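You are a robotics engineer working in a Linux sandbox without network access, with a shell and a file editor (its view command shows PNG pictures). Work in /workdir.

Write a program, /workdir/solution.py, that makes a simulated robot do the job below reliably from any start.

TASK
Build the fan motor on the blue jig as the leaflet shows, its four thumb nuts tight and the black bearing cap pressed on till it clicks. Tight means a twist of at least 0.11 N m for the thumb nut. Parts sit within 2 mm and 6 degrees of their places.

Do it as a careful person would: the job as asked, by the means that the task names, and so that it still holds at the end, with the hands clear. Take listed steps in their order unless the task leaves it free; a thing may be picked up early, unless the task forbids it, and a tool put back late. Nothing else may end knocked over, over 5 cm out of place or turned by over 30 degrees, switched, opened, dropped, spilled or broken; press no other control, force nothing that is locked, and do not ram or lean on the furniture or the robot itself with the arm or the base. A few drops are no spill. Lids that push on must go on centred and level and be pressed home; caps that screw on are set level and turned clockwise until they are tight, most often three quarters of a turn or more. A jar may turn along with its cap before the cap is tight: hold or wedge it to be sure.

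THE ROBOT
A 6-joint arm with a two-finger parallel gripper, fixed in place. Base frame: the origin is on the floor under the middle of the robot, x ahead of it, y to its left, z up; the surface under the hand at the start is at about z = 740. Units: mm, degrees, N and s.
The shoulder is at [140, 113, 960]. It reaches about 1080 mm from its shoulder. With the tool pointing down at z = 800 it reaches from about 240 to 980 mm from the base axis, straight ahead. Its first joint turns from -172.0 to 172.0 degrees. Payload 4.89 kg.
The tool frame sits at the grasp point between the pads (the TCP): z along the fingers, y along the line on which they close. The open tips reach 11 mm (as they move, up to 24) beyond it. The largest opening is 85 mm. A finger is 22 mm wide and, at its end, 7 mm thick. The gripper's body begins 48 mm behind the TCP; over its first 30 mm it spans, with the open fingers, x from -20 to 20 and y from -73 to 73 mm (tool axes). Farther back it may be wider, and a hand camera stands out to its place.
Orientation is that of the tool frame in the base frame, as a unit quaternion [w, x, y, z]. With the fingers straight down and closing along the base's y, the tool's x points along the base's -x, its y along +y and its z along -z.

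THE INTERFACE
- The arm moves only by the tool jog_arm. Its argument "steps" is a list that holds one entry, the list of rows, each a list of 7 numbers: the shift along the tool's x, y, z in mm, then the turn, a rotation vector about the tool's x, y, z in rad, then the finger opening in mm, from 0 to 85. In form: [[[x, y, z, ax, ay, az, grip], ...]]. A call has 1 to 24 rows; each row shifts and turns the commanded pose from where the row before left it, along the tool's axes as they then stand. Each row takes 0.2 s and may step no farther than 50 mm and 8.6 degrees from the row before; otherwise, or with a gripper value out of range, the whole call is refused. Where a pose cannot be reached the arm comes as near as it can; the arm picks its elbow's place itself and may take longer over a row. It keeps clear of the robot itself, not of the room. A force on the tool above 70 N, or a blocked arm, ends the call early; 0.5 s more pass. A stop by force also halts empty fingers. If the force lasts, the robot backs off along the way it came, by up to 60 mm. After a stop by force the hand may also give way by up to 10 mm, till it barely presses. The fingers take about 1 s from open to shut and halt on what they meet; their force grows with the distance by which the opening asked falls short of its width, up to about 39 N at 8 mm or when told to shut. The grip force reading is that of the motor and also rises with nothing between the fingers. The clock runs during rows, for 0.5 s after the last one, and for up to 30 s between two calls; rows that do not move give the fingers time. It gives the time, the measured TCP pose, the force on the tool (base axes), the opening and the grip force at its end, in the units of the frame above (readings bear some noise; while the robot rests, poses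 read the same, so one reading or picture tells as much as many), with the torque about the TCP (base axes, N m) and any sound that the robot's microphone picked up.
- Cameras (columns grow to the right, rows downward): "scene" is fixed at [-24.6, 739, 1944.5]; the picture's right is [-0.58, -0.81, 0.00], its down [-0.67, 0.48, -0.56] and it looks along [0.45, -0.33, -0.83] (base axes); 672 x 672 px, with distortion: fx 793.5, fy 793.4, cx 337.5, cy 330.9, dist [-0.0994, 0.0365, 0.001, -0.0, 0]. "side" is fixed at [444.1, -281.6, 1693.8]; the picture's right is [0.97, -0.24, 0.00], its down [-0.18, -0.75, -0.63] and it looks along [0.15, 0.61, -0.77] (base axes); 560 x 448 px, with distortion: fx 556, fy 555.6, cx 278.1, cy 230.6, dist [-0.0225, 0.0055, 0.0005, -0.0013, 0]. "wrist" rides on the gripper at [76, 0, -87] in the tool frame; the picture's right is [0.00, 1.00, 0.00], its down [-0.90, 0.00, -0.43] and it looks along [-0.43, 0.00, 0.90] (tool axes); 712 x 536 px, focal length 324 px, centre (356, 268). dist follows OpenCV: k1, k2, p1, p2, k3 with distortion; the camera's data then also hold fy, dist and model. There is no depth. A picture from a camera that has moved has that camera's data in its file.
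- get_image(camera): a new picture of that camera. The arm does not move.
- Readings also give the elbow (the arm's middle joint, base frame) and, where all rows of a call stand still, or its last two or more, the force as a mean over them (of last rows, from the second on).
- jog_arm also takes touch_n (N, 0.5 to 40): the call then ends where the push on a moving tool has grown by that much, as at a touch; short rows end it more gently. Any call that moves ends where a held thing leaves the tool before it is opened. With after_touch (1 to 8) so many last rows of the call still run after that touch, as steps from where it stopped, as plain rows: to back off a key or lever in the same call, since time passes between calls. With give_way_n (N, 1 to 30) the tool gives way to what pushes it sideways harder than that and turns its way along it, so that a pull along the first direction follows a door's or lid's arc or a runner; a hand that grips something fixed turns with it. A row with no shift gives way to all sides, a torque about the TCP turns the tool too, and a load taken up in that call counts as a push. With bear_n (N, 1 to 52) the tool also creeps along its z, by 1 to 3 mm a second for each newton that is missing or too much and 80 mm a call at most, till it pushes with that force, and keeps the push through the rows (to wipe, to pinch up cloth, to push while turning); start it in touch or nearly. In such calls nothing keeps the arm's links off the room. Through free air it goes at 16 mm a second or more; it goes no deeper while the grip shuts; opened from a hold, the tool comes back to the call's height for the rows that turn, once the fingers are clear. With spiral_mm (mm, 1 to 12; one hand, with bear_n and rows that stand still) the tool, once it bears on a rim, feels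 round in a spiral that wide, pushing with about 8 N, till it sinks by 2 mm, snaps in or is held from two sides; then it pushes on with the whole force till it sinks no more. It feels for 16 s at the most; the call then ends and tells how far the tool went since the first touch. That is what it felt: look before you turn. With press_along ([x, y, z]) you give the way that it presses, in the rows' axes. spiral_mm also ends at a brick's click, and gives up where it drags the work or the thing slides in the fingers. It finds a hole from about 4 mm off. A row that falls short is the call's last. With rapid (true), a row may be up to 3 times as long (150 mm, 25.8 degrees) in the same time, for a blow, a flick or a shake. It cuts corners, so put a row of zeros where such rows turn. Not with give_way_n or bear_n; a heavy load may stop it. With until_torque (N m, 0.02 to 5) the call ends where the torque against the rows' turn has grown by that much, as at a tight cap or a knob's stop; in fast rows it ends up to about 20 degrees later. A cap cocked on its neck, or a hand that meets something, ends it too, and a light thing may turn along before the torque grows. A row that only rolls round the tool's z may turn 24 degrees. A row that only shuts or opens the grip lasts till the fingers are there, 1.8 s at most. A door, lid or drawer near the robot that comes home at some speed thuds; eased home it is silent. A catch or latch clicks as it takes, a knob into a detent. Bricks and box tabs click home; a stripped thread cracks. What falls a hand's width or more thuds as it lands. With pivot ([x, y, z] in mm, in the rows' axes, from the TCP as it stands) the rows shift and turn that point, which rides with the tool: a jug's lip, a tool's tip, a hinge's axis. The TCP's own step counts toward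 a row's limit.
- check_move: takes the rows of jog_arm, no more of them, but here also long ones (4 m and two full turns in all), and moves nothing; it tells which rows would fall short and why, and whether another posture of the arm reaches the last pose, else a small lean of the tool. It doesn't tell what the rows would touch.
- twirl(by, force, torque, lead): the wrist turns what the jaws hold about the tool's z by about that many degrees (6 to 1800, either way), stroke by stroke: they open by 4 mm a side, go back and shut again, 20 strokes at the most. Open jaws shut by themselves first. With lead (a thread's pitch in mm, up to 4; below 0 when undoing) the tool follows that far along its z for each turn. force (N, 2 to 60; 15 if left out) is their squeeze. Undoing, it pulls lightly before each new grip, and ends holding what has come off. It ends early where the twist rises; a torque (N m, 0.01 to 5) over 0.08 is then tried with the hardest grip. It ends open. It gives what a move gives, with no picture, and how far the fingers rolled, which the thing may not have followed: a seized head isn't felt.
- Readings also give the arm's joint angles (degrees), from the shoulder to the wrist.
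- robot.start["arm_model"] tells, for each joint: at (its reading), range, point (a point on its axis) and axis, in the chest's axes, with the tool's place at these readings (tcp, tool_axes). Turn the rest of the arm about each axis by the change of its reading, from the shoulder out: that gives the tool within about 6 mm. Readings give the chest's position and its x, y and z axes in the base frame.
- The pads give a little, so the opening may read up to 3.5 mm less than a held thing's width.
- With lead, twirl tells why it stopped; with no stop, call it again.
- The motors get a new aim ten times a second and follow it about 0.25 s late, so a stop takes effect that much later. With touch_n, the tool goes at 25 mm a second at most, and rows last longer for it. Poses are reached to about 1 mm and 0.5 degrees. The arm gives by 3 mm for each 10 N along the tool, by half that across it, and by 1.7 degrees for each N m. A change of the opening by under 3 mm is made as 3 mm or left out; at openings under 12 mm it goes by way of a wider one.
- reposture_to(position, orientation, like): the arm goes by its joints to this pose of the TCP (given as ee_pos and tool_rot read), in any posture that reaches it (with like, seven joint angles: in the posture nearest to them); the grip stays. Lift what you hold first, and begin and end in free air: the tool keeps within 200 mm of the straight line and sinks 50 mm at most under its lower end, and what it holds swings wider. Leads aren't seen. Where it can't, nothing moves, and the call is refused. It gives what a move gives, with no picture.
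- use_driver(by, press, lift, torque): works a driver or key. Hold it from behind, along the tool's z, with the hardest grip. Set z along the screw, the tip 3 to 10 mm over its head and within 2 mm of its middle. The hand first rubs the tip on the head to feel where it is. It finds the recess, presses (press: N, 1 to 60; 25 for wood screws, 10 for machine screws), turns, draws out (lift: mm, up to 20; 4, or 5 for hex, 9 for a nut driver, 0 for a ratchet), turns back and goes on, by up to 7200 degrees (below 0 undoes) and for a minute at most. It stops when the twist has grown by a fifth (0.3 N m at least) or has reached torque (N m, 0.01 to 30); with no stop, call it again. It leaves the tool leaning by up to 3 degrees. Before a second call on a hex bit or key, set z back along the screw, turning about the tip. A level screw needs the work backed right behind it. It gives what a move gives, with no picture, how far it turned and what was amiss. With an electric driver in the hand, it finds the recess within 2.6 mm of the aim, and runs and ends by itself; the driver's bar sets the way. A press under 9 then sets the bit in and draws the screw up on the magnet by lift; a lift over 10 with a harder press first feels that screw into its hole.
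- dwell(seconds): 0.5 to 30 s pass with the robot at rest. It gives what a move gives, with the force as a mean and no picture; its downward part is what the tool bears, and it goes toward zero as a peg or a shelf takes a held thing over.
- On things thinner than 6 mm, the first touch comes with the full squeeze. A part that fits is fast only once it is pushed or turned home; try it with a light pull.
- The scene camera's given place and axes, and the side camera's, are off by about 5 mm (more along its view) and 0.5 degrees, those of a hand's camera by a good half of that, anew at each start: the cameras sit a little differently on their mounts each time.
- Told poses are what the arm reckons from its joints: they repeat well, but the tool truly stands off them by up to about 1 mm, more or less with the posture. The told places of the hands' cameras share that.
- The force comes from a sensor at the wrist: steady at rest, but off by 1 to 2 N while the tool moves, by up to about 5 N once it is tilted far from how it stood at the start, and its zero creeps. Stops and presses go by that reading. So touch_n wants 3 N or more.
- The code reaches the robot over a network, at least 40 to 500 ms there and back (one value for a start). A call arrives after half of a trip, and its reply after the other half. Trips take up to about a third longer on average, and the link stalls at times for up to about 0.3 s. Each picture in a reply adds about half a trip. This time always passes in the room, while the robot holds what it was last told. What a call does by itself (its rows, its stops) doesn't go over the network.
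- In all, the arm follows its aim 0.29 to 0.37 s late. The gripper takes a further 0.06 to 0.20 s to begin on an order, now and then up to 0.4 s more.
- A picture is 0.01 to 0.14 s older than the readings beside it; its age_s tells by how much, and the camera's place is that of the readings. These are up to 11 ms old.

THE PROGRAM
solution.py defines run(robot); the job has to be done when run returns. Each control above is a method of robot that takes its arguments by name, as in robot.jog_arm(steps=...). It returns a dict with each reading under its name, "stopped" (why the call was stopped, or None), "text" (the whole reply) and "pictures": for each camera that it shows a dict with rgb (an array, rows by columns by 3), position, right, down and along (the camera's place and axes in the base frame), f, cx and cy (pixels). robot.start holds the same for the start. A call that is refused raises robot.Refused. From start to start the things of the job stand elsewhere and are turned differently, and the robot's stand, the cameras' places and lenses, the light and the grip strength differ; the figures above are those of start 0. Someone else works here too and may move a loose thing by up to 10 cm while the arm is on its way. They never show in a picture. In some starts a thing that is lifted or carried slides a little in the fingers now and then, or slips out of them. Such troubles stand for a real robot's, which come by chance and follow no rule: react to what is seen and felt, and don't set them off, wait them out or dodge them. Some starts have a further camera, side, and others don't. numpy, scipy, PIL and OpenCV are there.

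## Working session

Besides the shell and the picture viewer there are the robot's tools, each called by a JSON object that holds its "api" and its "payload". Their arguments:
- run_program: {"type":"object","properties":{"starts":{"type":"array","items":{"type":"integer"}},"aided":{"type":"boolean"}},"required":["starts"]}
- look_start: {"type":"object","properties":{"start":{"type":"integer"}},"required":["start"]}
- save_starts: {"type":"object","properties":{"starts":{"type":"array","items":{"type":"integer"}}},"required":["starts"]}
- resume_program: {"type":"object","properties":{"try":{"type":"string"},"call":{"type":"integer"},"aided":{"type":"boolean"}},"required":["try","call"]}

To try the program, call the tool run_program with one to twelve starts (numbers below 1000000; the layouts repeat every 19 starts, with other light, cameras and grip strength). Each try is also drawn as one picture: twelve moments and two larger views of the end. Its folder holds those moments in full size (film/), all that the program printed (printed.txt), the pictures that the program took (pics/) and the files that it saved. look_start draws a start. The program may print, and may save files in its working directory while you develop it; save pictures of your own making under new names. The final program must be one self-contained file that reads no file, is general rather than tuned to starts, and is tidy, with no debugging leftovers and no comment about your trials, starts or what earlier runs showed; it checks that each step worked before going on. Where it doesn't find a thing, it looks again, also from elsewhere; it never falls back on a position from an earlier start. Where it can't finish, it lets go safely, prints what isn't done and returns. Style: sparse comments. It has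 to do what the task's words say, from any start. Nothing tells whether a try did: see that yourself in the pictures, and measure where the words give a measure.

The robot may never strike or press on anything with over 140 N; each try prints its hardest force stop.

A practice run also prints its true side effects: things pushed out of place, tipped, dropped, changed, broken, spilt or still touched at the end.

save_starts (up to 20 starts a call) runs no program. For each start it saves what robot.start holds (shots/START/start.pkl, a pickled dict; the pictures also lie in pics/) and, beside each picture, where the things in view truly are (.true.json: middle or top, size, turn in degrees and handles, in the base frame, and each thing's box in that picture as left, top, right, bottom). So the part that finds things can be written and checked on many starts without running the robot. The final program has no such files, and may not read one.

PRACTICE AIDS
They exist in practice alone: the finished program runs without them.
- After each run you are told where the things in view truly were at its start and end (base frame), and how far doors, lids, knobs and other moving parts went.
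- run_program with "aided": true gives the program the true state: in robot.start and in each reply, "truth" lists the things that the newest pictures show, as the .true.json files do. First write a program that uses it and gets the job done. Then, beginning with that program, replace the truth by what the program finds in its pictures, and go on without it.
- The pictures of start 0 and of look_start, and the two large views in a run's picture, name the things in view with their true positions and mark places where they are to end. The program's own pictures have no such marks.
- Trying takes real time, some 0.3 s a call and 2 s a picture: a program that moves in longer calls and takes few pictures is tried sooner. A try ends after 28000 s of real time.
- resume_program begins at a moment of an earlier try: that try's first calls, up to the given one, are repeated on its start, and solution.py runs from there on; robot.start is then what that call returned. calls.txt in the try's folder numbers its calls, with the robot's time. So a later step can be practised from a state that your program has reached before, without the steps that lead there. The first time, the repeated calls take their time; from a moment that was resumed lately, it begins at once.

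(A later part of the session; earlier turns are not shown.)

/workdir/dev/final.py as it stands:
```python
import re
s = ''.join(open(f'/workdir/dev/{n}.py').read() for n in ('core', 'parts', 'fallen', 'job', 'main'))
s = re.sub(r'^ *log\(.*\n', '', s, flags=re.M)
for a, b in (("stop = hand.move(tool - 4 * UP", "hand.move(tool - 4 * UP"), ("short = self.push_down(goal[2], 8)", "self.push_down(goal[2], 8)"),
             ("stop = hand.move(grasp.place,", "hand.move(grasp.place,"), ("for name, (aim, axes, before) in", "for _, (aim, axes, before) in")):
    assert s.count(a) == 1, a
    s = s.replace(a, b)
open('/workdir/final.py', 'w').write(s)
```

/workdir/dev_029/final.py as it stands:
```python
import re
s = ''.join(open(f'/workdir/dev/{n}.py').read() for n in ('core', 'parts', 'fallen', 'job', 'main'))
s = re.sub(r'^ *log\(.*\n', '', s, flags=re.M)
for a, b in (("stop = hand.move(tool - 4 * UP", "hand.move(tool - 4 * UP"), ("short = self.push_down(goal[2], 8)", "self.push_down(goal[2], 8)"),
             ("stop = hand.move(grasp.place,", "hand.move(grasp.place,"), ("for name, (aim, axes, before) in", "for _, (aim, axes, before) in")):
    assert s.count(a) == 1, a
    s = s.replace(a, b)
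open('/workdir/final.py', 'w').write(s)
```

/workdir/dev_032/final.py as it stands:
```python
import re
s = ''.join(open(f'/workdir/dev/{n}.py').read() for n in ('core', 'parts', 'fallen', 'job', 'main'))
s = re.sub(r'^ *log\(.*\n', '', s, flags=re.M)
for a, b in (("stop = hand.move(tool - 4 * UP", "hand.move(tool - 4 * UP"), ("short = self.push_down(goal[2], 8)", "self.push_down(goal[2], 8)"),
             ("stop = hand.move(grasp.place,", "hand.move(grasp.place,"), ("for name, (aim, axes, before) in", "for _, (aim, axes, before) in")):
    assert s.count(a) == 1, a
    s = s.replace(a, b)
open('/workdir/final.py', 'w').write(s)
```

```bash
cd /workdir && cp final.py solution.py && sed -n 1,470p final.py
```

```text
"""Builds the fan motor on the blue jig, following the leaflet's twelve steps."""
import re
from collections import namedtuple
from dataclasses import dataclass
from functools import lru_cache
from itertools import product

import cv2
import numpy as np
from scipy.optimize import least_squares
from scipy.spatial.transform import Rotation

# The hand camera's nominal place and axes in the tool frame.
MOUNT = np.array([76.25, 0.0, -86.5])
MOUNT_AXES = np.array([[0, 1, 0], [-0.90274, 0, -0.43019], [-0.43019, 0, 0.90274]])
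UP = np.array([0.0, 0.0, 1.0])
WRIST_LEVER = 242.0
GIVE = np.array([0.15, 0.15, 0.3])
FIRST_JOINT = np.array([60.0, 0.0, 960.0])
NOMINAL_TABLE = 740.0

JIG_HALF = (54.8, 74.7)
JIG_HEIGHT = 17.7
TRAY_FLOOR = 4.0
SQUARE = 29.1
CORNER = 7.0
STUD = 23.0
STUD_TOP = 65.0
SHAFT_TOP = 111.0
NUT_START = 61.2
FELT_GRIP = 19.0
STROKE = 95.0
TIGHT = 0.19


class Trouble(Exception):
    """The job can't go on."""


class Lost(Exception):
    """The part has left the fingers."""


# ---------------------------------------------------------------- geometry

def turn(degrees):
    c, s = np.cos(np.radians(degrees)), np.sin(np.radians(degrees))
    return np.array([[c, -s, 0], [s, c, 0], [0, 0, 1]])


def attitude(yaw, lean=0.0, roll=0.0):
    """The tool's axes with the fingers down, their tips swung away from the camera's side by lean."""
    return Rotation.from_euler('ZXY', [yaw, roll, -lean], degrees=True).as_matrix() * [-1, 1, -1]


def angles_of(axes):
    yaw, roll, pitch = Rotation.from_matrix(axes * [-1, 1, -1]).as_euler('ZXY', degrees=True)
    return np.array([yaw, -pitch, roll])


def wrap(angle, period):
    return (angle + period / 2) % period - period / 2


def at(xy, z):
    return np.array([xy[0], xy[1], z], float)


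def at_level(pose, rise):
    return pose + [0, 0, rise, 0]


def in_work_area(place):
    return place[0] > 300 and np.linalg.norm(place[:2] - FIRST_JOINT[:2]) < 1100


def reaches(target, axes):
    """Whether the arm gets to a pose with its elbow still a little bent."""
    wrist = target - WRIST_LEVER * axes[:, 2] - FIRST_JOINT
    radius = np.linalg.norm(wrist[:2])
    pitch = np.arctan2(axes[:2, 2] @ wrist[:2] / radius, -axes[2, 2])
    return np.hypot(np.sqrt(radius ** 2 - 134 ** 2) - 100 * np.cos(pitch), wrist[2] - 100 * np.sin(pitch)) < 812


def drawn_in(target, axes):
    """The target, brought nearer to the first joint as far as the arm needs it."""
    inward = at(FIRST_JOINT - target, 0) / np.linalg.norm((FIRST_JOINT - target)[:2])
    return next((target + way * inward for way in range(0, 400, 2) if reaches(target + way * inward, axes)), target)


def tip_reach(opening):
    return float(np.interp(opening, [0, 15, 25, 40, 60, 72, 85], [24, 24.4, 24, 22.6, 18.9, 15.7, 11]))


# A curve is an array of rows (point, tangent).

def circle(radius, z, centre=(0, 0), count=48):
    a = np.arange(count) * 2 * np.pi / count
    return np.column_stack([centre[0] + radius * np.cos(a), centre[1] + radius * np.sin(a), np.full(count, z),
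                            -np.sin(a), np.cos(a), np.zeros(count)])


def line(a, b, count):
    along = np.subtract(b, a) / np.linalg.norm(np.subtract(b, a))
    return np.hstack([np.linspace(a, b, count), np.tile(along, (count, 1))])


def rectangle(a, b, z, corner, count=20):
    return np.vstack([line((a, corner - b, z), (a, b - corner, z), count),
                      line((a - corner, b, z), (corner - a, b, z), count),
                      line((-a, b - corner, z), (-a, corner - b, z), count),
                      line((corner - a, -b, z), (a - corner, -b, z), count)])


def holes(pitch_radius, radius, z, number, first):
    return np.vstack([circle(radius, z, turn(first + 360 * i / number)[:2, 0] * pitch_radius, 10)
                      for i in range(number)])


def moved(curve, axes, origin):
    return np.hstack([curve[:, :3] @ axes.T + origin, curve[:, 3:] @ axes.T])


def placed(curve, pose):
    return moved(curve, turn(pose[3]), pose[:3])


# ---------------------------------------------------------------- pictures

def grain_of(image):
    """Each pixel's edge direction as a doubled angle, with a length near 1 on a clear edge."""
    dx, dy = (cv2.Sobel(image, cv2.CV_32F, *order, scale=0.125) for order in ((1, 0), (0, 1)))
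    grain = np.dstack([(dx * dx - dy * dy).sum(2), 2 * (dx * dy).sum(2)])
    return grain / ((dx * dx + dy * dy).sum(2, keepdims=True) + 60)


class View:
    """A picture of the hand camera, with the tool's pose and the camera's corrected pose."""

    def __init__(self, picture, opening, mount, shift):
        self.image = cv2.GaussianBlur(picture['rgb'].astype(np.float32), (0, 0), 0.6)
        self.grain = grain_of(self.image)
        self.focal = picture['f']
        self.centre = np.array([picture['cx'], picture['cy']]) - 0.5
        self.opening = opening
        u, _, vt = np.linalg.svd(np.array([picture['right'], picture['down'], picture['along']], float))
        self.tool_axes = (u @ vt).T @ MOUNT_AXES
        self.tool = np.array(picture['position'], float) - self.tool_axes @ MOUNT - shift
        self.remount(mount)

    def remount(self, mount):
        self.eye = self.tool + self.tool_axes @ (MOUNT + mount[:3])
        self.axes = MOUNT_AXES @ Rotation.from_rotvec(mount[3:]).as_matrix().T @ self.tool_axes.T

    def project(self, points):
        q = (points - self.eye) @ self.axes.T
        return q[..., :2] / np.maximum(q[..., 2:], 1.0) * self.focal + self.centre

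    def sample(self, pixels, image=None):
        pixels = pixels.astype(np.float32)
        return cv2.remap(self.image if image is None else image, pixels[..., 0], pixels[..., 1], cv2.INTER_CUBIC)

    def in_frame(self, points):
        pixels = self.project(points)
        return ((pixels > 4) & (pixels < np.array(self.image.shape[1::-1]) - 5)).all(-1)

    def shows(self, points):
        """Which points lie in the picture and aren't behind the fingers."""
        inside = self.in_frame(points)
        eye = (self.eye - self.tool) @ self.tool_axes
        ray = (points - self.tool) @ self.tool_axes - eye
        gap, tip = self.opening / 2, tip_reach(self.opening)
        for x, depth in ((11, tip - 2), (0, tip + 1), (-11, tip - 8)):
            share = (x - eye[0]) / np.minimum(ray[..., 0], -1e-6)
            y, z = np.abs(eye[1] + share * ray[..., 1]), eye[2] + share * ray[..., 2]
            finger = (y > gap - 0.5) & (y < gap + 13) & (z < depth)
            links = ((y > gap - 0.5) & (z < tip - 36)) | (z < -42)
            inside &= ~((finger | links) & (share < 1))
        return inside

    def plan(self, centre, half, step):
        """The level plane through centre as seen from above: colours, and the places they belong to."""
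        grid = np.arange(-half, half + step / 2, step)
        places = np.stack(np.broadcast_arrays(centre[0] + grid[:, None], centre[1] + grid, centre[2]), -1)
        return np.clip(self.sample(self.project(places)), 0, 255), places

    def edges(self, curve, reach, masked=True):
        """The strongest edge across each point of a curve: pixels, normals, weights."""
        pixels = self.project(curve[:, :3])
        along = self.project(curve[:, :3] + 0.1 * curve[:, 3:]) - pixels
        along /= np.linalg.norm(along, axis=1, keepdims=True) + 1e-9
        normal = np.column_stack([-along[:, 1], along[:, 0]])
        offsets = np.arange(-reach - 1, reach + 1.01, 0.25)
        across = pixels[:, None] + offsets[:, None] * normal[:, None]
        profile = sum(self.sample(across + k * along[:, None]) for k in (-1, 0, 1)) / 3
        slope = np.linalg.norm(profile[:, 4:] - profile[:, :-4], axis=2)
        best = np.clip(slope.argmax(1), 2, slope.shape[1] - 3)
        a, b, c = (slope[np.arange(len(curve)), best + k] for k in (-2, 0, 2))
        offset = offsets[best + 2] + np.clip(0.25 * (a - c) / np.minimum(a - 2 * b + c, -1e-6), -0.5, 0.5)
        weight = ((b > a) & (b > c) & (b > 3)) * np.minimum(b / 12, 1)
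        if masked:
            weight = weight * self.shows(curve[:, :3])
        return pixels + offset[:, None] * normal, normal, weight

    def match(self, curve, shifts):
        """For each shift of a curve, how well the picture's edges run along it: 0 by chance, 1 at best."""
        points = curve[:, :3] + np.reshape(shifts, (-1, 1, 3))
        pixels = self.project(points)
        along = (self.project(points + 0.1 * curve[:, 3:]) - pixels) @ [1, 1j]
        across = -(along / (np.abs(along) + 1e-9)) ** 2
        grain = self.sample(pixels, self.grain)
        seen = self.shows(points)
        agreement = (grain[..., 0] * across.real + grain[..., 1] * across.imag) * seen
        return agreement.sum(1) / np.maximum(seen.sum(1), len(curve) / 2)

    def misfit(self, curve, edges):
        pixels, normal, _ = edges
        return ((self.project(curve[:, :3]) - pixels) * normal).sum(1)


def fit(views, curve_of, guess, reaches=(5, 3, 2, 1.5)):
    """Fits curve_of(parameters) to the views' edges. Gives the parameters and the share of the curve found."""
    values = np.array(guess, float)
    for reach in reaches:
        found = [view.edges(curve_of(values), reach) for view in views]
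        start = values.copy()

        def residuals(trial):
            curve = curve_of(trial)
            return np.concatenate([e[2] * v.misfit(curve, e) for v, e in zip(views, found)] + [0.05 * (trial - start)])

        values = least_squares(residuals, values, loss='cauchy', f_scale=max(0.4, reach / 4), max_nfev=20).x
    curve = curve_of(values)
    good = sum(((np.abs(v.misfit(curve, e)) < 0.9) & (e[2] > 0)).sum() for v, e in zip(views, found))
    seen = sum(v.shows(curve[:, :3]).sum() for v in views)
    return values, good / max(seen, len(curve) * len(views) / 3)


def fit_pose(views, curve, pose, free, reaches=(5, 3, 2, 1.5)):
    """Fits the entries free of a level pose (x, y, z, yaw)."""
    def pose_of(values):
        full = np.array(pose, float)
        full[free] = values
        return full

    values, share = fit(views, lambda v: placed(curve, pose_of(v)), np.array(pose, float)[free], reaches)
    return pose_of(values), share


def patches(mask, places, step):
    """For each patch of a plan's mask: its area, and the corners of the rectangle round it."""
    mask = cv2.morphologyEx(mask.astype(np.uint8), cv2.MORPH_OPEN, np.ones((3, 3), np.uint8))
    return [(cv2.contourArea(c) * step ** 2, cv2.boxPoints(cv2.minAreaRect(c))[:, ::-1] * step + places[0, 0, :2])
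            for c in cv2.findContours(mask, cv2.RETR_EXTERNAL, cv2.CHAIN_APPROX_NONE)[0]]


def blue_plates(colours, places, step):
    """The poses of the blue patches in a plan that have the size of the jig's top, the likeliest first."""
    blueness = (colours[..., 2] - colours[..., :2].max(-1)) / (colours.sum(-1) + 30)
    plates = []
    for doubt, limit in enumerate((0.08, 0.05, 0.02, 0.0)):
        for area, box in patches(blueness > limit, places, step):
            short, long = sorted((box[1] - box[0], box[2] - box[1]), key=np.linalg.norm)
            error = abs(np.linalg.norm(short) - 2 * JIG_HALF[0]) + abs(np.linalg.norm(long) - 2 * JIG_HALF[1])
            yaw = wrap(np.degrees(np.arctan2(short[1], short[0])), 180)
            if error < 45 and area > 10000:
                plates.append((error + 3 * doubt, np.array([*box.mean(0), places[0, 0, 2], yaw])))
    return [pose for _, pose in sorted(plates, key=lambda plate: plate[0])]


def green_trays(colours, places, step):
    greenness = (colours[..., 1] - colours[..., [0, 2]].max(-1)) / (colours.sum(-1) + 30)
    return [box for area, box in patches(greenness > 0.025, places, step) if 8000 < area < 80000]


def fixed_plan(picture, z):
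    """What a fixed camera shows of the level plane at z in front of the robot, as from above."""
    grid = np.arange(-900, 900, 3.0)
    places = np.stack(np.broadcast_arrays(grid[grid > -450, None] + 600, grid + 150, z), -1)
    axes = np.array([picture['right'], picture['down'], picture['along']], float)
    q = (places - picture['position']) @ axes.T
    q = q[..., :2] / np.maximum(q[..., 2:], 1.0)
    r2 = np.minimum((q ** 2).sum(-1, keepdims=True), 1.0)
    k1, k2 = picture.get('dist', (0, 0))[:2]
    pixels = (q * (1 + k1 * r2 + k2 * r2 ** 2) * picture['f'] + [picture['cx'], picture['cy']]).astype(np.float32)
    return cv2.remap(picture['rgb'].astype(np.float32), pixels[..., 0], pixels[..., 1], cv2.INTER_LINEAR), places, 3.0


JIG_OUTLINE = rectangle(*JIG_HALF, -0.8, 5, 30)


def fit_jig(view, guess, reaches):
    """The jig's pose near a guess, and how well its long or its short edges match, whichever do worse."""
    pose = fit_pose([view], JIG_OUTLINE, guess, [0, 1, 3], reaches)[0]
    sides = np.split(placed(JIG_OUTLINE, pose), 4)
    return pose, min(view.match(np.vstack(sides[i::2]), np.zeros(3))[0] for i in (0, 1))


def pad_edges(opening):
    """The sides, the back ends and the front ends of the finger pads' light flanks, in the tool frame."""
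    gap, back = opening / 2, tip_reach(opening) - 37.4
    sides = np.vstack([line((11, side * (gap + y), back + 2), (11, side * (gap + y), back + 22), 14)
                       for side in (-1, 1) for y in (1.3, 6.6)])
    ends = [np.vstack([line((11, side * (gap + 2.6), z), (11, side * (gap + 5.3), z), 6) for side in (-1, 1)])
            for z in (back, back + 33.9)]
    return sides, *ends


def calibrate(views, guesses):
    """Finds how the camera sits on its mount, and the jig's pose, from views of the jig and of the open fingers."""
    found = [view.edges(placed(JIG_OUTLINE, fit_pose([view], JIG_OUTLINE, guess, [0, 1, 2, 3], (8, 5, 3))[0]), 3)
             for view, guess in zip(views, guesses)]
    values = np.concatenate([np.zeros(6), np.mean(guesses, 0)])
    sides, backs, fronts = pad_edges(views[0].opening)
    pads, ends = ([moved(np.vstack([backs, more]), v.tool_axes, v.tool) for v in views] for more in (sides, fronts))
    found_pads = []

    def residuals(trial):
        curve = placed(JIG_OUTLINE, trial[6:])
        out = [trial[:6] * [0.02, 0.02, 0.02 if found_pads else 5, 10, 10, 10]]
        for view in views:
            view.remount(trial[:6])
        out += [e[2] * v.misfit(curve, e) for v, e in zip(views, found)]
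        out += [0.5 * e[2] * v.misfit(c, e) for v, c, e in zip(views, pads, found_pads)]
        return np.concatenate(out)

    def solve(start):
        result = least_squares(residuals, start, loss='cauchy', f_scale=0.5, x_scale='jac').x
        residuals(result)
        return result

    def lowered(depth):
        return values + depth * (np.eye(10)[2] - np.eye(10)[8])

    def pad_score(depth):
        residuals(lowered(depth))
        edges = [v.edges(c, 3, False) for v, c in zip(views, ends)]
        return sum((e[2] * np.exp(-v.misfit(c, e) ** 2 / 3)).sum() for v, c, e in zip(views, ends, edges))

    values = solve(values)
    # The camera's height on the hand shows only in the fingers.
    values = lowered(max(np.arange(-18, 18.1, 0.25), key=pad_score))
    residuals(values)
    for reach in (3, 2):
        found = [view.edges(placed(JIG_OUTLINE, values[6:]), reach) for view in views]
        found_pads = [view.edges(curve, reach, False) for view, curve in zip(views, pads)]
        values = solve(values)
    share = fit_pose(views, JIG_OUTLINE, values[6:], [0, 1], (1.5,))[1]
    return values[:6], values[6:], share


# ---------------------------------------------------------------- the arm

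class Hand:
    """Moves the arm. The joints go in steps of about 1 mm at the tool, so the commanded pose is kept track of."""

    def __init__(self, robot):
        self.robot = robot
        self.reading = robot.start
        self.grip = 85.0
        self.mount = np.zeros(6)
        self.shift = np.zeros(3)
        self.heard = ''
        self.resync()

    @property
    def position(self):
        return np.array(self.reading['ee_pos'], float)

    @property
    def axes(self):
        w, x, y, z = self.reading['tool_rot']
        return Rotation.from_quat([x, y, z, w]).as_matrix()

    @property
    def yaw(self):
        return angles_of(self.aim_axes)[0]

    @property
    def opening(self):
        return self.reading['gripper_width']

    @property
    def force(self):
        return np.array(self.reading['force'], float)

    def resync(self):
        self.aim, self.aim_axes = self.position - GIVE * self.force, self.axes

    def jog(self, rows, **options):
        """Runs rows of shift, turn and, if given, opening. Gives the reason of a stop, or ''."""
        for first in range(0, len(rows), 24):
            batch = np.array([[*row, self.grip][:7] for row in rows[first:first + 24]], float)
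            self.reading = self.robot.jog_arm(steps=[batch.tolist()], **options)
            self.grip = batch[-1, 6]
            self.heard += ' '.join(re.findall('heard: (.*)', self.reading['text']))
            stop = self.reading['stopped'] or ''
            start = self.aim
            for row in batch:
                self.aim = self.aim + self.aim_axes @ row[:3]
                self.aim_axes = self.aim_axes @ Rotation.from_rotvec(row[3:6]).as_matrix()
            if stop:
                way = self.aim - start
                self.aim = start + way * ((self.position - start) @ way) / max(way @ way, 1.0)
            error = self.position - self.aim
            twist = Rotation.from_matrix(self.aim_axes.T @ self.axes).as_rotvec()
            drifted = np.linalg.norm(error) > (12 if self.force[2] > 3 else 5) or np.linalg.norm(twist) > 0.03
            if drifted or 'the measured one' in stop or 'out of reach' in self.reading['text'] or 'bear_n' in options:
                self.resync()
            elif not options and np.linalg.norm(self.force[:2]) < 2.5 and self.force[2] < 2:
                trust = min(0.4, np.abs(batch[:, :3]).sum() / 400)
                self.aim = self.aim + trust * error
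                self.aim_axes = self.aim_axes @ Rotation.from_rotvec(0.5 * trust * twist).as_matrix()
            if stop:
                return stop
        return ''

    def rows_to(self, *targets, axes, stride=45.0):
        """Rows through the targets in straight lines; the turn to the new axes is made on the widest leg."""
        place, now = self.aim, self.aim_axes
        angles = angles_of(now)
        legs = np.diff([place, *targets], axis=0)
        widest = np.argmax(np.linalg.norm(legs[:, :2], axis=1))
        rows = []
        for i, (target, leg) in enumerate(zip(targets, legs)):
            swing = (angles_of(axes) - angles) * (i == widest)
            length, sweep = np.linalg.norm(leg), np.linalg.norm(swing)
            # A leaning tool swings the wrist outward as it turns, maybe beyond the arm's reach.
            leaning = sweep > 12 and np.abs([angles[1:], angles[1:] + swing[1:]]).max() > 12
            count = int(np.ceil(max(1, (length + leaning * np.radians(sweep) * WRIST_LEVER) / stride, sweep / 8)))
            for left in reversed(range(count)):
                angles += swing / count
                goal = target - leg * left / count
                if leaning and left:
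                    goal = drawn_in(goal, attitude(*angles))
                twist = Rotation.from_matrix(now.T @ attitude(*angles)).as_rotvec()
                twist *= min(1, 0.148 / (np.linalg.norm(twist) + 1e-9))
                shift = (goal - place) * min(1, 49 / (np.linalg.norm(goal - place) + 1e-9))
                rows.append([*(now.T @ shift), *twist])
                place, now = place + shift, now @ Rotation.from_rotvec(twist).as_matrix()
        return rows

    def move(self, *targets, axes, stride=45.0, **options):
        return self.jog(self.rows_to(*targets, axes=axes, stride=stride), **options)

    def rise(self, height, stride=45.0, **options):
        """Straight up, or down if height is negative, without turning."""
        count = int(max(1, np.ceil(abs(height) / stride)))
        return self.jog([[*(self.aim_axes[2] * height / count), 0, 0, 0]] * count, **options)

    def trim(self, target):
        """Takes out what the first joint's steps leave sideways, by a slight swing at the wrist."""
        arm = turn(self.reading['joint angles'][0])
        miss = (target - self.position) @ arm[:, 1]
        if 0.4 < abs(miss) < 1.5:
            self.jog([[*(self.aim_axes.T @ arm[:, 1] * miss), *(self.aim_axes.T @ arm[:, 0] * miss / WRIST_LEVER)]])

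        """Opens or shuts the fingers, and waits till they are there or have met something."""
        opening, before = np.clip(opening, 0, 85), np.inf
        for _ in range(4):
            self.jog([[0, 0, 0, 0, 0, 0, opening]])
            pressing = opening < self.opening and self.reading['grasp_force'] > 15
            if pressing or min(abs(self.opening - opening), abs(self.opening - before)) < 1.5:
                return
            before = self.opening

    def look(self):
        picture = self.robot.get_image(camera='wrist')['pictures']['wrist']
        return View(picture, self.opening, self.mount, self.shift)
```

```bash
cd /workdir && sed -n 470,925p final.py
```

```text
        return View(picture, self.opening, self.mount, self.shift)


def rolling(degrees, opening):
    """Rows that turn the tool clockwise as seen from above."""
    count = int(max(1, np.ceil(abs(degrees) / 23.9)))
    return [[0, 0, 0, 0, 0, np.radians(degrees / count), opening]] * count


# ---------------------------------------------------------------- the parts

@dataclass(eq=False)
class Part:
    name: str
    width: float
    height: float
    hold: float  # how far above the foot the finger tips go
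    colour: str
    face: tuple  # radius and height of a ring that has the part's colour
    skirts: list  # radius and height of the walls' lower edges
    outline: np.ndarray  # the edges seen from above


REAR = Part('rear end shield', 58, 65, 7.5, 'grey', (27.5, 15), [], np.vstack([
    rectangle(29.1, 29.1, 15, 12, 14), circle(26, 15), holes(20, 3.1, 2, 8, 0)]))
STATOR = Part('wound stator', 58, 36, 4, 'brown', (22.5, 35), [], np.vstack([
    rectangle(29.1, 29.1, 28.5, 7, 18), holes(32.53, 2.2, 28.5, 4, 45)]))
FRONT = Part('front end shield', 58, 21, 4.5, 'grey', (26, 15), [], np.vstack([
    rectangle(29.1, 29.1, 15, 7, 14), holes(32.53, 2.1, 15, 4, 45), holes(20, 3.1, 15, 8, 0)]))
ROTOR = Part('rotor', 7.5, 108, 55, 'grey', (13, 38), [], circle(17.3, 37.6))
FELT = Part('felt oil ring', 22, 12, 6, 'cream', (9.2, 12), [(11, 0.3)], np.vstack([
    circle(11, 11.7), circle(7.3, 11.3, count=24)]))
BUSH = Part('bronze bush', 18, 18, 12, 'brown', (7, 18), [(7, 0.5)], np.vstack([
    circle(9, 17.6), circle(4.1, 16.3, count=20)]))
SLEEVE = Part('spacer sleeve', 15, 10, 2.5, 'red', (6, 10), [(7.5, 0.3)], np.vstack([
    circle(7.5, 9.7), circle(4, 9.5, count=16)]))
NUT = Part('thumb nut', 18.5, 14, 7, 'yellow', (6, 14), [(9.25, 5.3)], np.vstack([
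    circle(9.25, 13.7), circle(2.2, 13.7, count=12)]))
CAP = Part('bearing cap', 32, 21, 7, 'black', (10, 21), [(16.1, 0.3)], np.vstack([
    circle(16.1, 20.3), circle(4.4, 20.5, count=24)]))
SHAFT_END = np.vstack([circle(3.75, 106.7), circle(2.5, 108, count=16)])
PARTS = (REAR, STATOR, FRONT, ROTOR, CAP, FELT, NUT, BUSH, SLEEVE)

# ranges of hue (degrees), saturation and brightness
COLOURS = {'grey': ((-180, 180), (0, 0.33), (60, 256)), 'cream': ((-180, 180), (0, 0.45), (60, 256)),
           'black': ((-180, 180), (0, 0.5), (0, 110)), 'red': ((-25, 13), (0.35, 1), (35, 256)),
           'brown': ((10, 32), (0.4, 1), (35, 256)), 'yellow': ((32, 80), (0.25, 1), (45, 256))}


def is_square(part):
    return part.width == 58


def span(part):
    return 41 if is_square(part) else np.abs(part.outline[:, :2]).max()


def coloured(part, colours):
    """Which of an array of colours may be the part's."""
    hsv = cv2.cvtColor(np.clip(colours, 0, 255), cv2.COLOR_RGB2HSV)
    hsv[..., 0] = wrap(hsv[..., 0], 360)
    low, high = np.transpose(COLOURS[part.colour])
    return ((hsv >= low) & (hsv <= high)).all(-1)


def has_colour(view, part, pose):
    points = placed(circle(*part.face), pose)[:, :3]
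    points = points[view.shows(points)]
    if len(points) == 0:
        return False
    return coloured(part, np.median(view.sample(view.project(points[None])), 1, keepdims=True)).all()


def edges_of(part, pose, view):
    """The part's edges that show in a view, in the part's own frame."""
    eye = ((view.eye - pose[:3]) @ turn(pose[3]))[:2]
    curves = [part.outline]
    for radius, z in part.skirts:
        skirt = circle(radius, z, count=72)
        curves.append(skirt[skirt[:, :2] @ eye / radius > radius + 0.4 * np.linalg.norm(eye)])
    return np.vstack(curves)


def square_grid(half, step):
    steps = np.arange(-half, half + step / 2, step)
    return np.array([(x, y, 0) for x in steps for y in steps])


def spot(view, part, pose, reach):
    """The part's pose within reach of a guess, at the guessed height, and how well it matches."""
    curve = edges_of(part, pose, view)
    shifts = square_grid(reach, 0.5 if reach < 3.5 else 1.0)
    pose = pose + [*shifts[view.match(placed(curve, pose), shifts).argmax()], 0]
    pose = fit_pose([view], curve, pose, [0, 1, 3] if is_square(part) else [0, 1], (2.5, 1.5))[0]
    return pose, view.match(placed(curve, pose), np.zeros(3))[0]


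def is_plain(part, score):
    """Whether a match is too good to come from a part that lies askew."""
    return score > (0.82 if is_square(part) else 0.56 if part is CAP else 0.7)


def sound(view, part, pose, low, high):
    """How far above a guessed pose the part lies, between low and high, and how well it matches."""
    rises = np.arange(low, high, 0.25)
    scores = view.match(placed(edges_of(part, pose, view), pose), rises[:, None] * UP)
    return rises[scores.argmax()], scores.max()


def shaft_tip(view, motor):
    """Where the tip of the fitted rotor's shaft stands."""
    shifts = square_grid(2, 0.25)
    tip = placed(SHAFT_END, at_level(motor, SHAFT_TOP - ROTOR.height))
    scores = view.match(tip, shifts) - 0.06 * np.linalg.norm(shifts, axis=1)
    return motor[:2] + shifts[scores.argmax(), :2]


def likely_poses(view, part, centre, half):
    """Where in a plan of the view the part's top edges may lie."""
    top = part.outline[:, 2].max()
    colours, places = view.plan(centre + top * UP, half, 1.0)
    grain = grain_of(colours) * view.in_frame(places)[..., None]
    rim = part.outline[part.outline[:, 2] > top - 1]
    yaws = np.arange(-45, 45, 4.5) if is_square(part) else [0.0]
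    scores = []
    for yaw in yaws:
        curve = placed(rim, [0, 0, 0, yaw])
        across = -(curve[:, 4] + 1j * curve[:, 3]) ** 2 / len(curve)
        kernel = np.zeros((81, 81, 2), np.float32)
        np.add.at(kernel, tuple(np.rint(curve[:, :2].T + 40).astype(int)), np.column_stack([across.real, across.imag]))
        scores.append(sum(cv2.filter2D(grain[..., i], -1, kernel[..., i]) for i in (0, 1)))
    best, turned = np.max(scores, 0), np.argmax(scores, 0)
    peaks = np.argwhere((best == cv2.dilate(best, np.ones((15, 15)))) & (best > 0.3))
    peaks = sorted(map(tuple, peaks), key=lambda peak: -best[peak])[:10]
    return [np.array([*places[peak][:2], centre[2], yaws[turned[peak]]]) for peak in peaks]


def loose_parts(view, centre, half, kinds=PARTS):
    """The parts that stand upright at the centre's height, as (part, pose)."""
    matches = []
    for part in kinds:
        for pose in likely_poses(view, part, centre, half):
            if has_colour(view, part, pose):
                pose, score = spot(view, part, pose, 1.5)
                if score > 0.45:
                    matches.append((score + span(part) / 200, part, pose))
    found = []
    for _, part, pose in sorted(matches, key=lambda match: -match[0]):
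        if all(np.linalg.norm(pose[:2] - other[:2]) > 0.7 * (span(part) + span(kind)) for kind, other in found):
            found.append((part, pose))
    return found


def grip_place(part, pose, axes):
    """Where the tool stands to grip an upright part."""
    height = max(part.hold, 2.5 + 11 * abs(axes[2, 0])) + 6
    return at(pose, pose[2] + height) - axes[:, 2] * (tip_reach(part.width) - 6)


def clearance(place, axes, opening, obstacles):
    """The room between the hand at a pose and the tops of the obstacles."""
    x, y, z = ((obstacles - place) @ axes).T
    gap = opening / 2
    room = np.inf
    # Boxes: the middle along the tool's x, half the length and width, and the bottom above the finger tips.
    for middle, half_x, half_y, bottom in ((0, 11, gap + 7, -3), (0, 11, gap + 13, 8), (0, 15, gap + 35, 36),
                                           (0, 22, 75, 62), (76, 35, 30, 85), (0, 45, 45, 100), (0, 60, 110, 190)):
        distance = np.maximum(np.abs(x - middle) - half_x, np.abs(y) - half_y)
        room = min(room, distance[tip_reach(opening) - z > bottom].min(initial=np.inf))
    return room


def best_grasp(part, pose, obstacles):
    """The axes and opening with which the hand reaches an upright part and has most room."""
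    grasps = []
    for yaw in wrap(pose[3], 90) + np.array([0, -90, 90]) if is_square(part) else np.arange(-90, 91, 7.5):
        for lean in range(0, 46, 3):
            axes = attitude(yaw, lean)
            place = grip_place(part, pose, axes)
            if abs(yaw) <= 100 and reaches(place + 60 * UP, axes):
                for margin in (7, 5, 3.5, 2.5):
                    room = min(clearance(place, axes, part.width + 2 * margin, obstacles), margin - 1)
                    grasps.append((room - abs(yaw) / 200 - lean / 10, yaw, lean, margin))
                break
    if not grasps:
        raise Trouble(f'the {part.name} lies out of reach')
    _, yaw, lean, margin = max(grasps)
    return attitude(yaw, lean), part.width + 2 * margin


def headroom(part):
    """How far a carried part keeps above things; the rotor can slide farthest in the fingers."""
    return 45 if part is ROTOR else 12


def bulk(part, pose):
    """Points along the top of an upright part, and up its shaft or studs."""
    posts = {ROTOR: [(0, 0)], REAR: product((-STUD, STUD), repeat=2)}.get(part, [])
    return placed(np.vstack([part.outline] + [line((x, y, 20), (x, y, part.height), 8) for x, y in posts]), pose)[:, :3]


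# seat: the level of the part's foot above the jig; entry: the level at which it first meets something;
# base: the part whose edges tell where the motor stands, and its level; place: its offset from the motor's axis
Step = namedtuple('Step', 'part seat entry base place', defaults=[(0, 0)])
STEPS = (Step(REAR, 0, 7, None), Step(FELT, 3, 10, (REAR, 0)), Step(BUSH, 3, 16, (REAR, 0)),
         Step(STATOR, 14, 60, (REAR, 0)), Step(ROTOR, 3, 34, (STATOR, 14)), Step(SLEEVE, 42, SHAFT_TOP, (STATOR, 14)),
         Step(FRONT, 42, SHAFT_TOP, (STATOR, 14)),
         *(Step(NUT, 57, STUD_TOP, (FRONT, 42), (x * STUD, y * STUD)) for x, y in ((1, -1), (-1, 1), (1, 1), (-1, -1))),
         Step(FELT, 57, SHAFT_TOP, (FRONT, 42)), Step(BUSH, 57, SHAFT_TOP, (FRONT, 42)),
         Step(CAP, 57, SHAFT_TOP, (FRONT, 42)))


# ---------------------------------------------------------------- parts that have fallen

def rims(*rings):
    return np.vstack([circle(radius, z, count=int(8 + 2.5 * radius)) for radius, z in rings])


def square_rims(*levels):
    centres = [turn(90 * i)[:2, :2].sum(1) * (SQUARE - CORNER) for i in range(4)]
    corners = [circle(CORNER, 0, centre, 16)[4 * i:4 * i + 5] for i, centre in enumerate(centres)]
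    outline = np.vstack([rectangle(SQUARE, SQUARE, 0, CORNER + 2, 17), *corners])
    return np.vstack([moved(outline, np.eye(3), z * UP) for z in levels])


def vents(*levels):
    return np.vstack([holes(20, 3.1, z, 8, 0) for z in levels])


def corner_rims(*rings):
    return np.vstack([holes(STUD * np.sqrt(2), radius, z, 4, 45) for radius, z in rings])


def posts(radius, bottom, top):
    return [Drum(radius, bottom, top, 0, place) for place in product((-STUD, STUD), repeat=2)]


# A drum as wide as SQUARE is a square with rounded corners. waist: the level at which a lying part is gripped.
Drum = namedtuple('Drum', 'radius bottom top bore place', defaults=[0, (0, 0)])
Shape = namedtuple('Shape', 'waist drums edges')
SHAPES = {
    REAR: Shape(8.5, [Drum(SQUARE, 0, 3), Drum(SQUARE, 0, 15, 26), *posts(6, 15, 21), *posts(2, 21, 65)],
                [square_rims(0, 15), rims((26, 15)), vents(0, 3), corner_rims((6, 21), (1, 65))]),
    STATOR: Shape(18, [Drum(SQUARE, 7, 29, 18.5), Drum(25.5, 0, 36, 19.5)],
                  [square_rims(7, 29), rims((25, 1), (25, 35), (20, 0), (20, 36)), corner_rims((2.2, 7), (2.2, 29))]),
    FRONT: Shape(10, [Drum(SQUARE, 6, 15, 26), Drum(SQUARE, 12, 15), Drum(13.5, 15, 21, 11), *posts(6, 0, 6)],
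                 [square_rims(6, 15), rims((26, 6), (13.5, 21), (11, 21), (4, 12)), vents(12, 15),
                  corner_rims((6, 0), (2.1, 0), (2.1, 15))]),
    ROTOR: Shape(80, [Drum(3.75, 0, 108), Drum(17.3, 19, 38)], [rims((17.3, 19), (17.3, 38), (3.5, 0), (3.5, 108))]),
    FELT: Shape(6, [Drum(11, 0, 12, 7.2)], [rims((11, 0), (11, 12), (7.2, 0), (7.2, 12))]),
    BUSH: Shape(13, [Drum(7, 0, 12, 4), Drum(9, 12, 18, 4)], [rims((7, 0), (9, 12), (9, 18), (4.1, 0), (4.1, 18))]),
    SLEEVE: Shape(5, [Drum(7.5, 0, 10, 4)], [rims((7.5, 0), (7.5, 10), (4, 0), (4, 10))]),
    NUT: Shape(7, [Drum(5, 0, 5.3), Drum(9.25, 5.3, 14)], [rims((5, 0), (9.25, 5.3), (9.25, 14), (2.2, 0), (2.2, 14))]),
    CAP: Shape(10.5, [Drum(16.1, 0, 21, 13.7), Drum(16.1, 19, 21, 4.4)],
               [rims((16.1, 0), (16.1, 21), (13.7, 0), (4.4, 21), (4.4, 19))])}
REVERSIBLE = (STATOR, FELT, SLEEVE)

Lie = namedtuple('Lie', 'origin axes match', defaults=[0.0])
Grasp = namedtuple('Grasp', 'merit place axes width opening lean turns_left')


def hull_of(part):
    return np.vstack(SHAPES[part].edges)[:, :3]


def middle_of(part, lie):
    return lie.origin + part.height / 2 * lie.axes[:, 2]


def core_of(drum):
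    return SQUARE - CORNER if drum.radius == SQUARE else 0


class Model:
    """The edges that a part shows from each side, about its middle."""

    def __init__(self, part):
        self.shape, self.middle = SHAPES[part], part.height / 2 * UP
        self.hull = hull_of(part)[::2] - self.middle
        self.face = circle(*part.face, count=10)[:, :3] - self.middle - 2 * UP
        self.size = np.linalg.norm(self.hull, axis=1).max()
        x, y, z = np.ogrid[-32:32:0.5, -32:32:0.5, -2:part.height + 2:0.5]
        self.solid = np.zeros((x.size, y.size, z.size), bool)
        for drum in self.shape.drums:
            dx, dy, core = np.abs(x - drum.place[0]), np.abs(y - drum.place[1]), core_of(drum)
            inside = np.hypot(np.maximum(dx - core, 0), np.maximum(dy - core, 0)) < drum.radius - core - 0.4
            wall = inside & (np.hypot(dx, dy) >= 1.05 * drum.bore)
            self.solid |= wall & (z > drum.bottom + 0.3) & (z < drum.top - 0.3)
        eyes = [self.middle + 200 * attitude(heading, tilt)[:, 2]
                for tilt in range(175, 0, -10) for heading in range(-175, 180, 10)]
        curves, lengths = zip(*map(self.seen_from, eyes))
        self.curves = np.float32([moved(curve, np.eye(3), -self.middle) for curve in curves])
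        self.weights = np.sqrt(lengths / np.mean(lengths))

    def seen_from(self, eye, count=120):
        """The edges and flanks that show from an eye, as count points, and their length as seen."""
        curves = list(self.shape.edges)
        for drum, side in product(self.shape.drums, (90, -90)):
            xy = np.array(drum.place)
            for _ in range(2):
                out = turn(side)[:2, :2] @ (eye[:2] - xy) / np.linalg.norm(eye[:2] - xy)
                xy = drum.place + core_of(drum) * np.sign(out) + (drum.radius - core_of(drum)) * out
            points = int((drum.top - drum.bottom) / 2.5) + 1
            curves.append(line(at(xy, drum.bottom + 0.7), at(xy, drum.top - 0.7), points))
        curve = np.vstack(curves)
        ways = (eye - curve[:, :3]) / np.linalg.norm(eye - curve[:, :3], axis=1, keepdims=True)
        rays = curve[:, None, :3] + np.arange(0.7, 2 * self.size, 1.2)[:, None] * ways[:, None]
        cells = np.rint(2 * rays + [64, 64, 4]).astype(int)
        hidden = self.solid.take(np.ravel_multi_index(cells.T, self.solid.shape, mode='clip')).any(0)
        lengths = np.cumsum(np.linalg.norm(np.cross(curve[:, 3:], ways), axis=1) * ~hidden)
        return curve[np.searchsorted(lengths, (np.arange(count) + 0.5) / count * lengths[-1])], lengths[-1]

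    def agreement(self, view, grain, middles, axes, stride):
        """How well the grain of a view runs along the part's edges, for each of many poses."""
        x, y, z = np.einsum('ni,nij->jn', view.eye - middles, axes)
        tilt, heading = np.degrees([np.arctan2(np.hypot(x, y), z), np.arctan2(y, x)])
        side = (tilt // 10 % 18 * 36 + (heading + 180) // 10 % 36).astype(int)
        curves = self.curves[side, ::stride]
        to_camera = np.float32(view.axes @ axes).transpose(0, 2, 1)
        points = curves[..., :3] @ to_camera + np.float32((middles - view.eye) @ view.axes.T)[:, None]
        tangents = curves[..., 3:] @ to_camera
        flat = points[..., :2] / np.maximum(points[..., 2:], 1)
        dx, dy = np.moveaxis(tangents[..., :2] - flat * tangents[..., 2:], -1, 0)
        found = cv2.remap(grain, flat * np.float32(view.focal) + np.float32(view.centre), None, cv2.INTER_LINEAR)
        agreement = (found[..., 0] * (dy * dy - dx * dx) - found[..., 1] * 2 * dx * dy) / (dx * dx + dy * dy + 1e-6)
        return agreement.mean(1) * self.weights[side]


model_of = lru_cache(None)(Model)


def search_reach(size):
    return 12 + size / 2


def likeliest_lie(views, part, place, perch, others):
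    """How a part lies near a place on the floor, or up to perch above it.

    Random poses climb to better matches, in ever sharper pictures. They keep out of the others (middle, radius).
    """
    model, random = model_of(part), np.random.default_rng(0)
    axes = Rotation.from_quat(random.normal(size=(32000, 4))).as_matrix()
    middles = place + random.uniform([-1, -1, 0], 1, (len(axes), 3)) * [*[search_reach(model.size)] * 2, perch]
    middles[:, 2] -= (axes[:, 2] @ model.hull.T).min(1)
    masks = [np.float32(coloured(part, view.image)) for view in views]
    spread = 2 + model.size / 10

    def rated(middles, axes):
        edges = np.mean([model.agreement(view, grain, middles, axes, stride) for view, grain in zip(views, grains)], 0)
        faces = middles[:, None] + model.face @ axes.transpose(0, 2, 1)
        colour = np.mean([view.sample(view.project(faces), mask) for view, mask in zip(views, masks)], (0, 2))
        sunk = place[2] - 3 - middles[:, 2] - (axes[:, 2] @ model.hull.T).min(1)
        bodies = np.stack([middles, faces.mean(1)])[:, :, None]
        taken = (np.linalg.norm(bodies - others[:, :3], axis=3) < others[:, 3]).any((0, 2))
        level = np.maximum(0.2 - np.linalg.norm(axes[:, :2, 2], axis=1), 0)
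        return edges + level / 5 - np.maximum(0.5 - colour, 0) - np.maximum(sunk, 0) / 50 - taken

    for keep, tries, stride in ((1200, 24, 3), (600, 30, 3), (300, 40, 2), (150, 50, 2), (60, 80, 1), (30, 100, 1)):
        blur = float(max(0.6 * spread * views[0].focal / np.linalg.norm(views[0].eye - place), 0.3))
        grains = [grain_of(cv2.GaussianBlur(view.image, (0, 0), blur) * (1 + blur ** 2 / 2) ** 0.5) for view in views]
        best = np.argsort(-rated(middles, axes))[:keep]
        middles, axes = middles[best], axes[best]
        for _ in range(4):
            steps = random.normal(size=(keep * tries, 6)) * random.uniform(0.2, 1, (keep * tries, 1)) * spread
            steps[::tries] = 0
            middles = np.repeat(middles, tries, 0) + steps[:, :3]
            axes = Rotation.from_rotvec(steps[:, 3:] * 1.5 / model.size).as_matrix() @ np.repeat(axes, tries, 0)
            scores = rated(middles, axes)
            best = scores.reshape(keep, tries).argmax(1) + np.arange(keep) * tries
            middles, axes, scores = middles[best], axes[best], scores[best]
        spread = 0.15 + spread / 2
    middle, axes = middles[scores.argmax()], axes[scores.argmax()]
    # Something long and straight, like a tray's rim, matches just as well a little farther along.
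    beside = rated(middle + circle(0.8 * model.size, 0, count=240)[:, :3], np.tile(axes, (240, 1, 1))).max()
    if part in REVERSIBLE and axes[2, 2] < 0:
        axes = axes * [1, -1, -1]
    return Lie(middle - axes @ model.middle, axes, min(scores.max(), 4 * (scores.max() - beside)))


def hanging_rotor(view, lie):
    """How the rotor hangs by the end of its shaft, near a guess: there it can swing in the fingers."""
    curve = np.vstack([ROTOR.outline, SHAFT_END[:48:2]])

    def changed(swing, slide, x=0.0, y=0.0):
        axes = Rotation.from_rotvec(np.radians(swing) * view.tool_axes[:, 1]).as_matrix() @ lie.axes
        return Lie(lie.origin + 100 * lie.axes[:, 2] + (slide - 100) * axes[:, 2] + view.tool_axes @ [x, y, 0], axes)

    def curve_of(values):
        origin, axes, _ = changed(*values)
        return moved(curve, axes, origin)

    grid = list(product(np.arange(-15, 15.1, 0.5), np.arange(-25, 25.1)))
    scores = [view.match(curve_of(values), np.zeros(3))[0] for values in grid]
    if max(scores) < 0.3:
        return lie
    return changed(*fit([view], curve_of, [*grid[np.argmax(scores)], 0, 0], (3, 2, 1.5))[0])


def ground_plan(view, z):
    colours, places = view.plan(at(view.eye - 60 * view.tool_axes[:, 0], z), 280, 1.5)
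    return np.uint8(colours * view.shows(places)[..., None]), places


def changed_places(before, after, places, size):
    """The places where a later plan of the same ground shows new edges, the most marked first."""
    both = cv2.erode(np.minimum(before, after).max(-1), np.ones((5, 5))) > 0
    before, after = np.float32(before), np.float32(after)
    before *= np.median((after[both] + 1) / (before[both] + 1), 0)
    low, high = (function(before, np.ones((3, 3))) for function in (cv2.erode, cv2.dilate))
    change = both & (np.maximum(low - after, after - high).max(-1) > 10 + before.max(-1) / 12)
    density = cv2.GaussianBlur(change * np.linalg.norm(grain_of(after), axis=2), (0, 0), size / 3)
    for _ in range(30):
        place = places.reshape(-1, 3)[density.argmax()]
        if density.max() > 0.025:
            yield place[:2]
        density[np.linalg.norm(places - place, axis=2) < search_reach(size)] = 0


def closing_lines(part, lie):
    """The ways in which the fingers can close on a part: the middle, direction and length of each line."""
    top = lie.axes[:, 2]
    waists = [(SHAPES[part].waist, part.width)] + [(68, part.width), (94, part.width)] * (part is ROTOR)
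    if part is BUSH and top[2] < -0.9:
        waists = [(1.5, 14)]  # standing on its flange, it is taken by its stem
    if is_square(part):
        ways = lie.axes.T[:2]
    elif abs(top[2]) > 0.95:
        ways = [np.cross(top, turn(yaw)[:, 0]) for yaw in range(0, 180, 15)]
    else:
        ways = [np.cross(top, UP)]
    lines = [(lie.origin + level * top, way, width) for level, width in waists for way in ways]
    if not is_square(part) and part is not ROTOR:
        lines.append((middle_of(part, lie), top, part.height))
    return [(middle, side * way / np.linalg.norm(way), width)
            for middle, way, width in lines for side in (1, -1) if abs(way[2]) < 0.72]


def righting_grasps(part, lie, obstacles):
    """Grasps of a fallen part, each with the lean at which the hand then sets it down as near upright as it can."""
    hull = hull_of(part) @ lie.axes.T + lie.origin
    steepest = -85 if part is ROTOR else -60
    for (middle, closing, width), lean in product(closing_lines(part, lie), (30, 15, 0, -15)):
        yaw, roll = np.degrees([np.arctan2(-closing[0], closing[1]), np.arcsin(closing[2])])
        tool = attitude(yaw, lean, roll)
        top = lie.axes[:, 2] @ tool
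        rests = [(abs(wrap(rest, 180 if part in REVERSIBLE else 360)) / 90,
                  rest - np.degrees(np.arctan2(top[0], -top[2]))) for rest in range(-270, 271, 90)]
        turns_left, last = min(rest for rest in rests if steepest - 8 < rest[1] < 35) if abs(top[1]) < 0.5 else (1.5, 0)
        up = attitude(0, max(last, steepest))[2]
        for slide, margin, lift in product((0, -4, 4, -7, 7), (11, 7, 4, 2.5), (0, 3, 6)):
            lowest = middle[2] + slide * tool[2, 0] - 11 * abs(tool[2, 0]) - (width / 2 + margin + 7) * abs(tool[2, 1])
            depth = min(6, (lowest - hull[:, 2].min() - 1.5) / -tool[2, 2]) - lift
            tips = middle + slide * tool[:, 0] + depth * tool[:, 2]
            place = tips - tip_reach(width) * tool[:, 2]
            if -135 < yaw < 170 and width + 2 * margin <= 85 and depth > -2 and reaches(place + 50 * UP, tool):
                room = min(clearance(place, tool, width + 2 * margin, obstacles), margin - 2)
```

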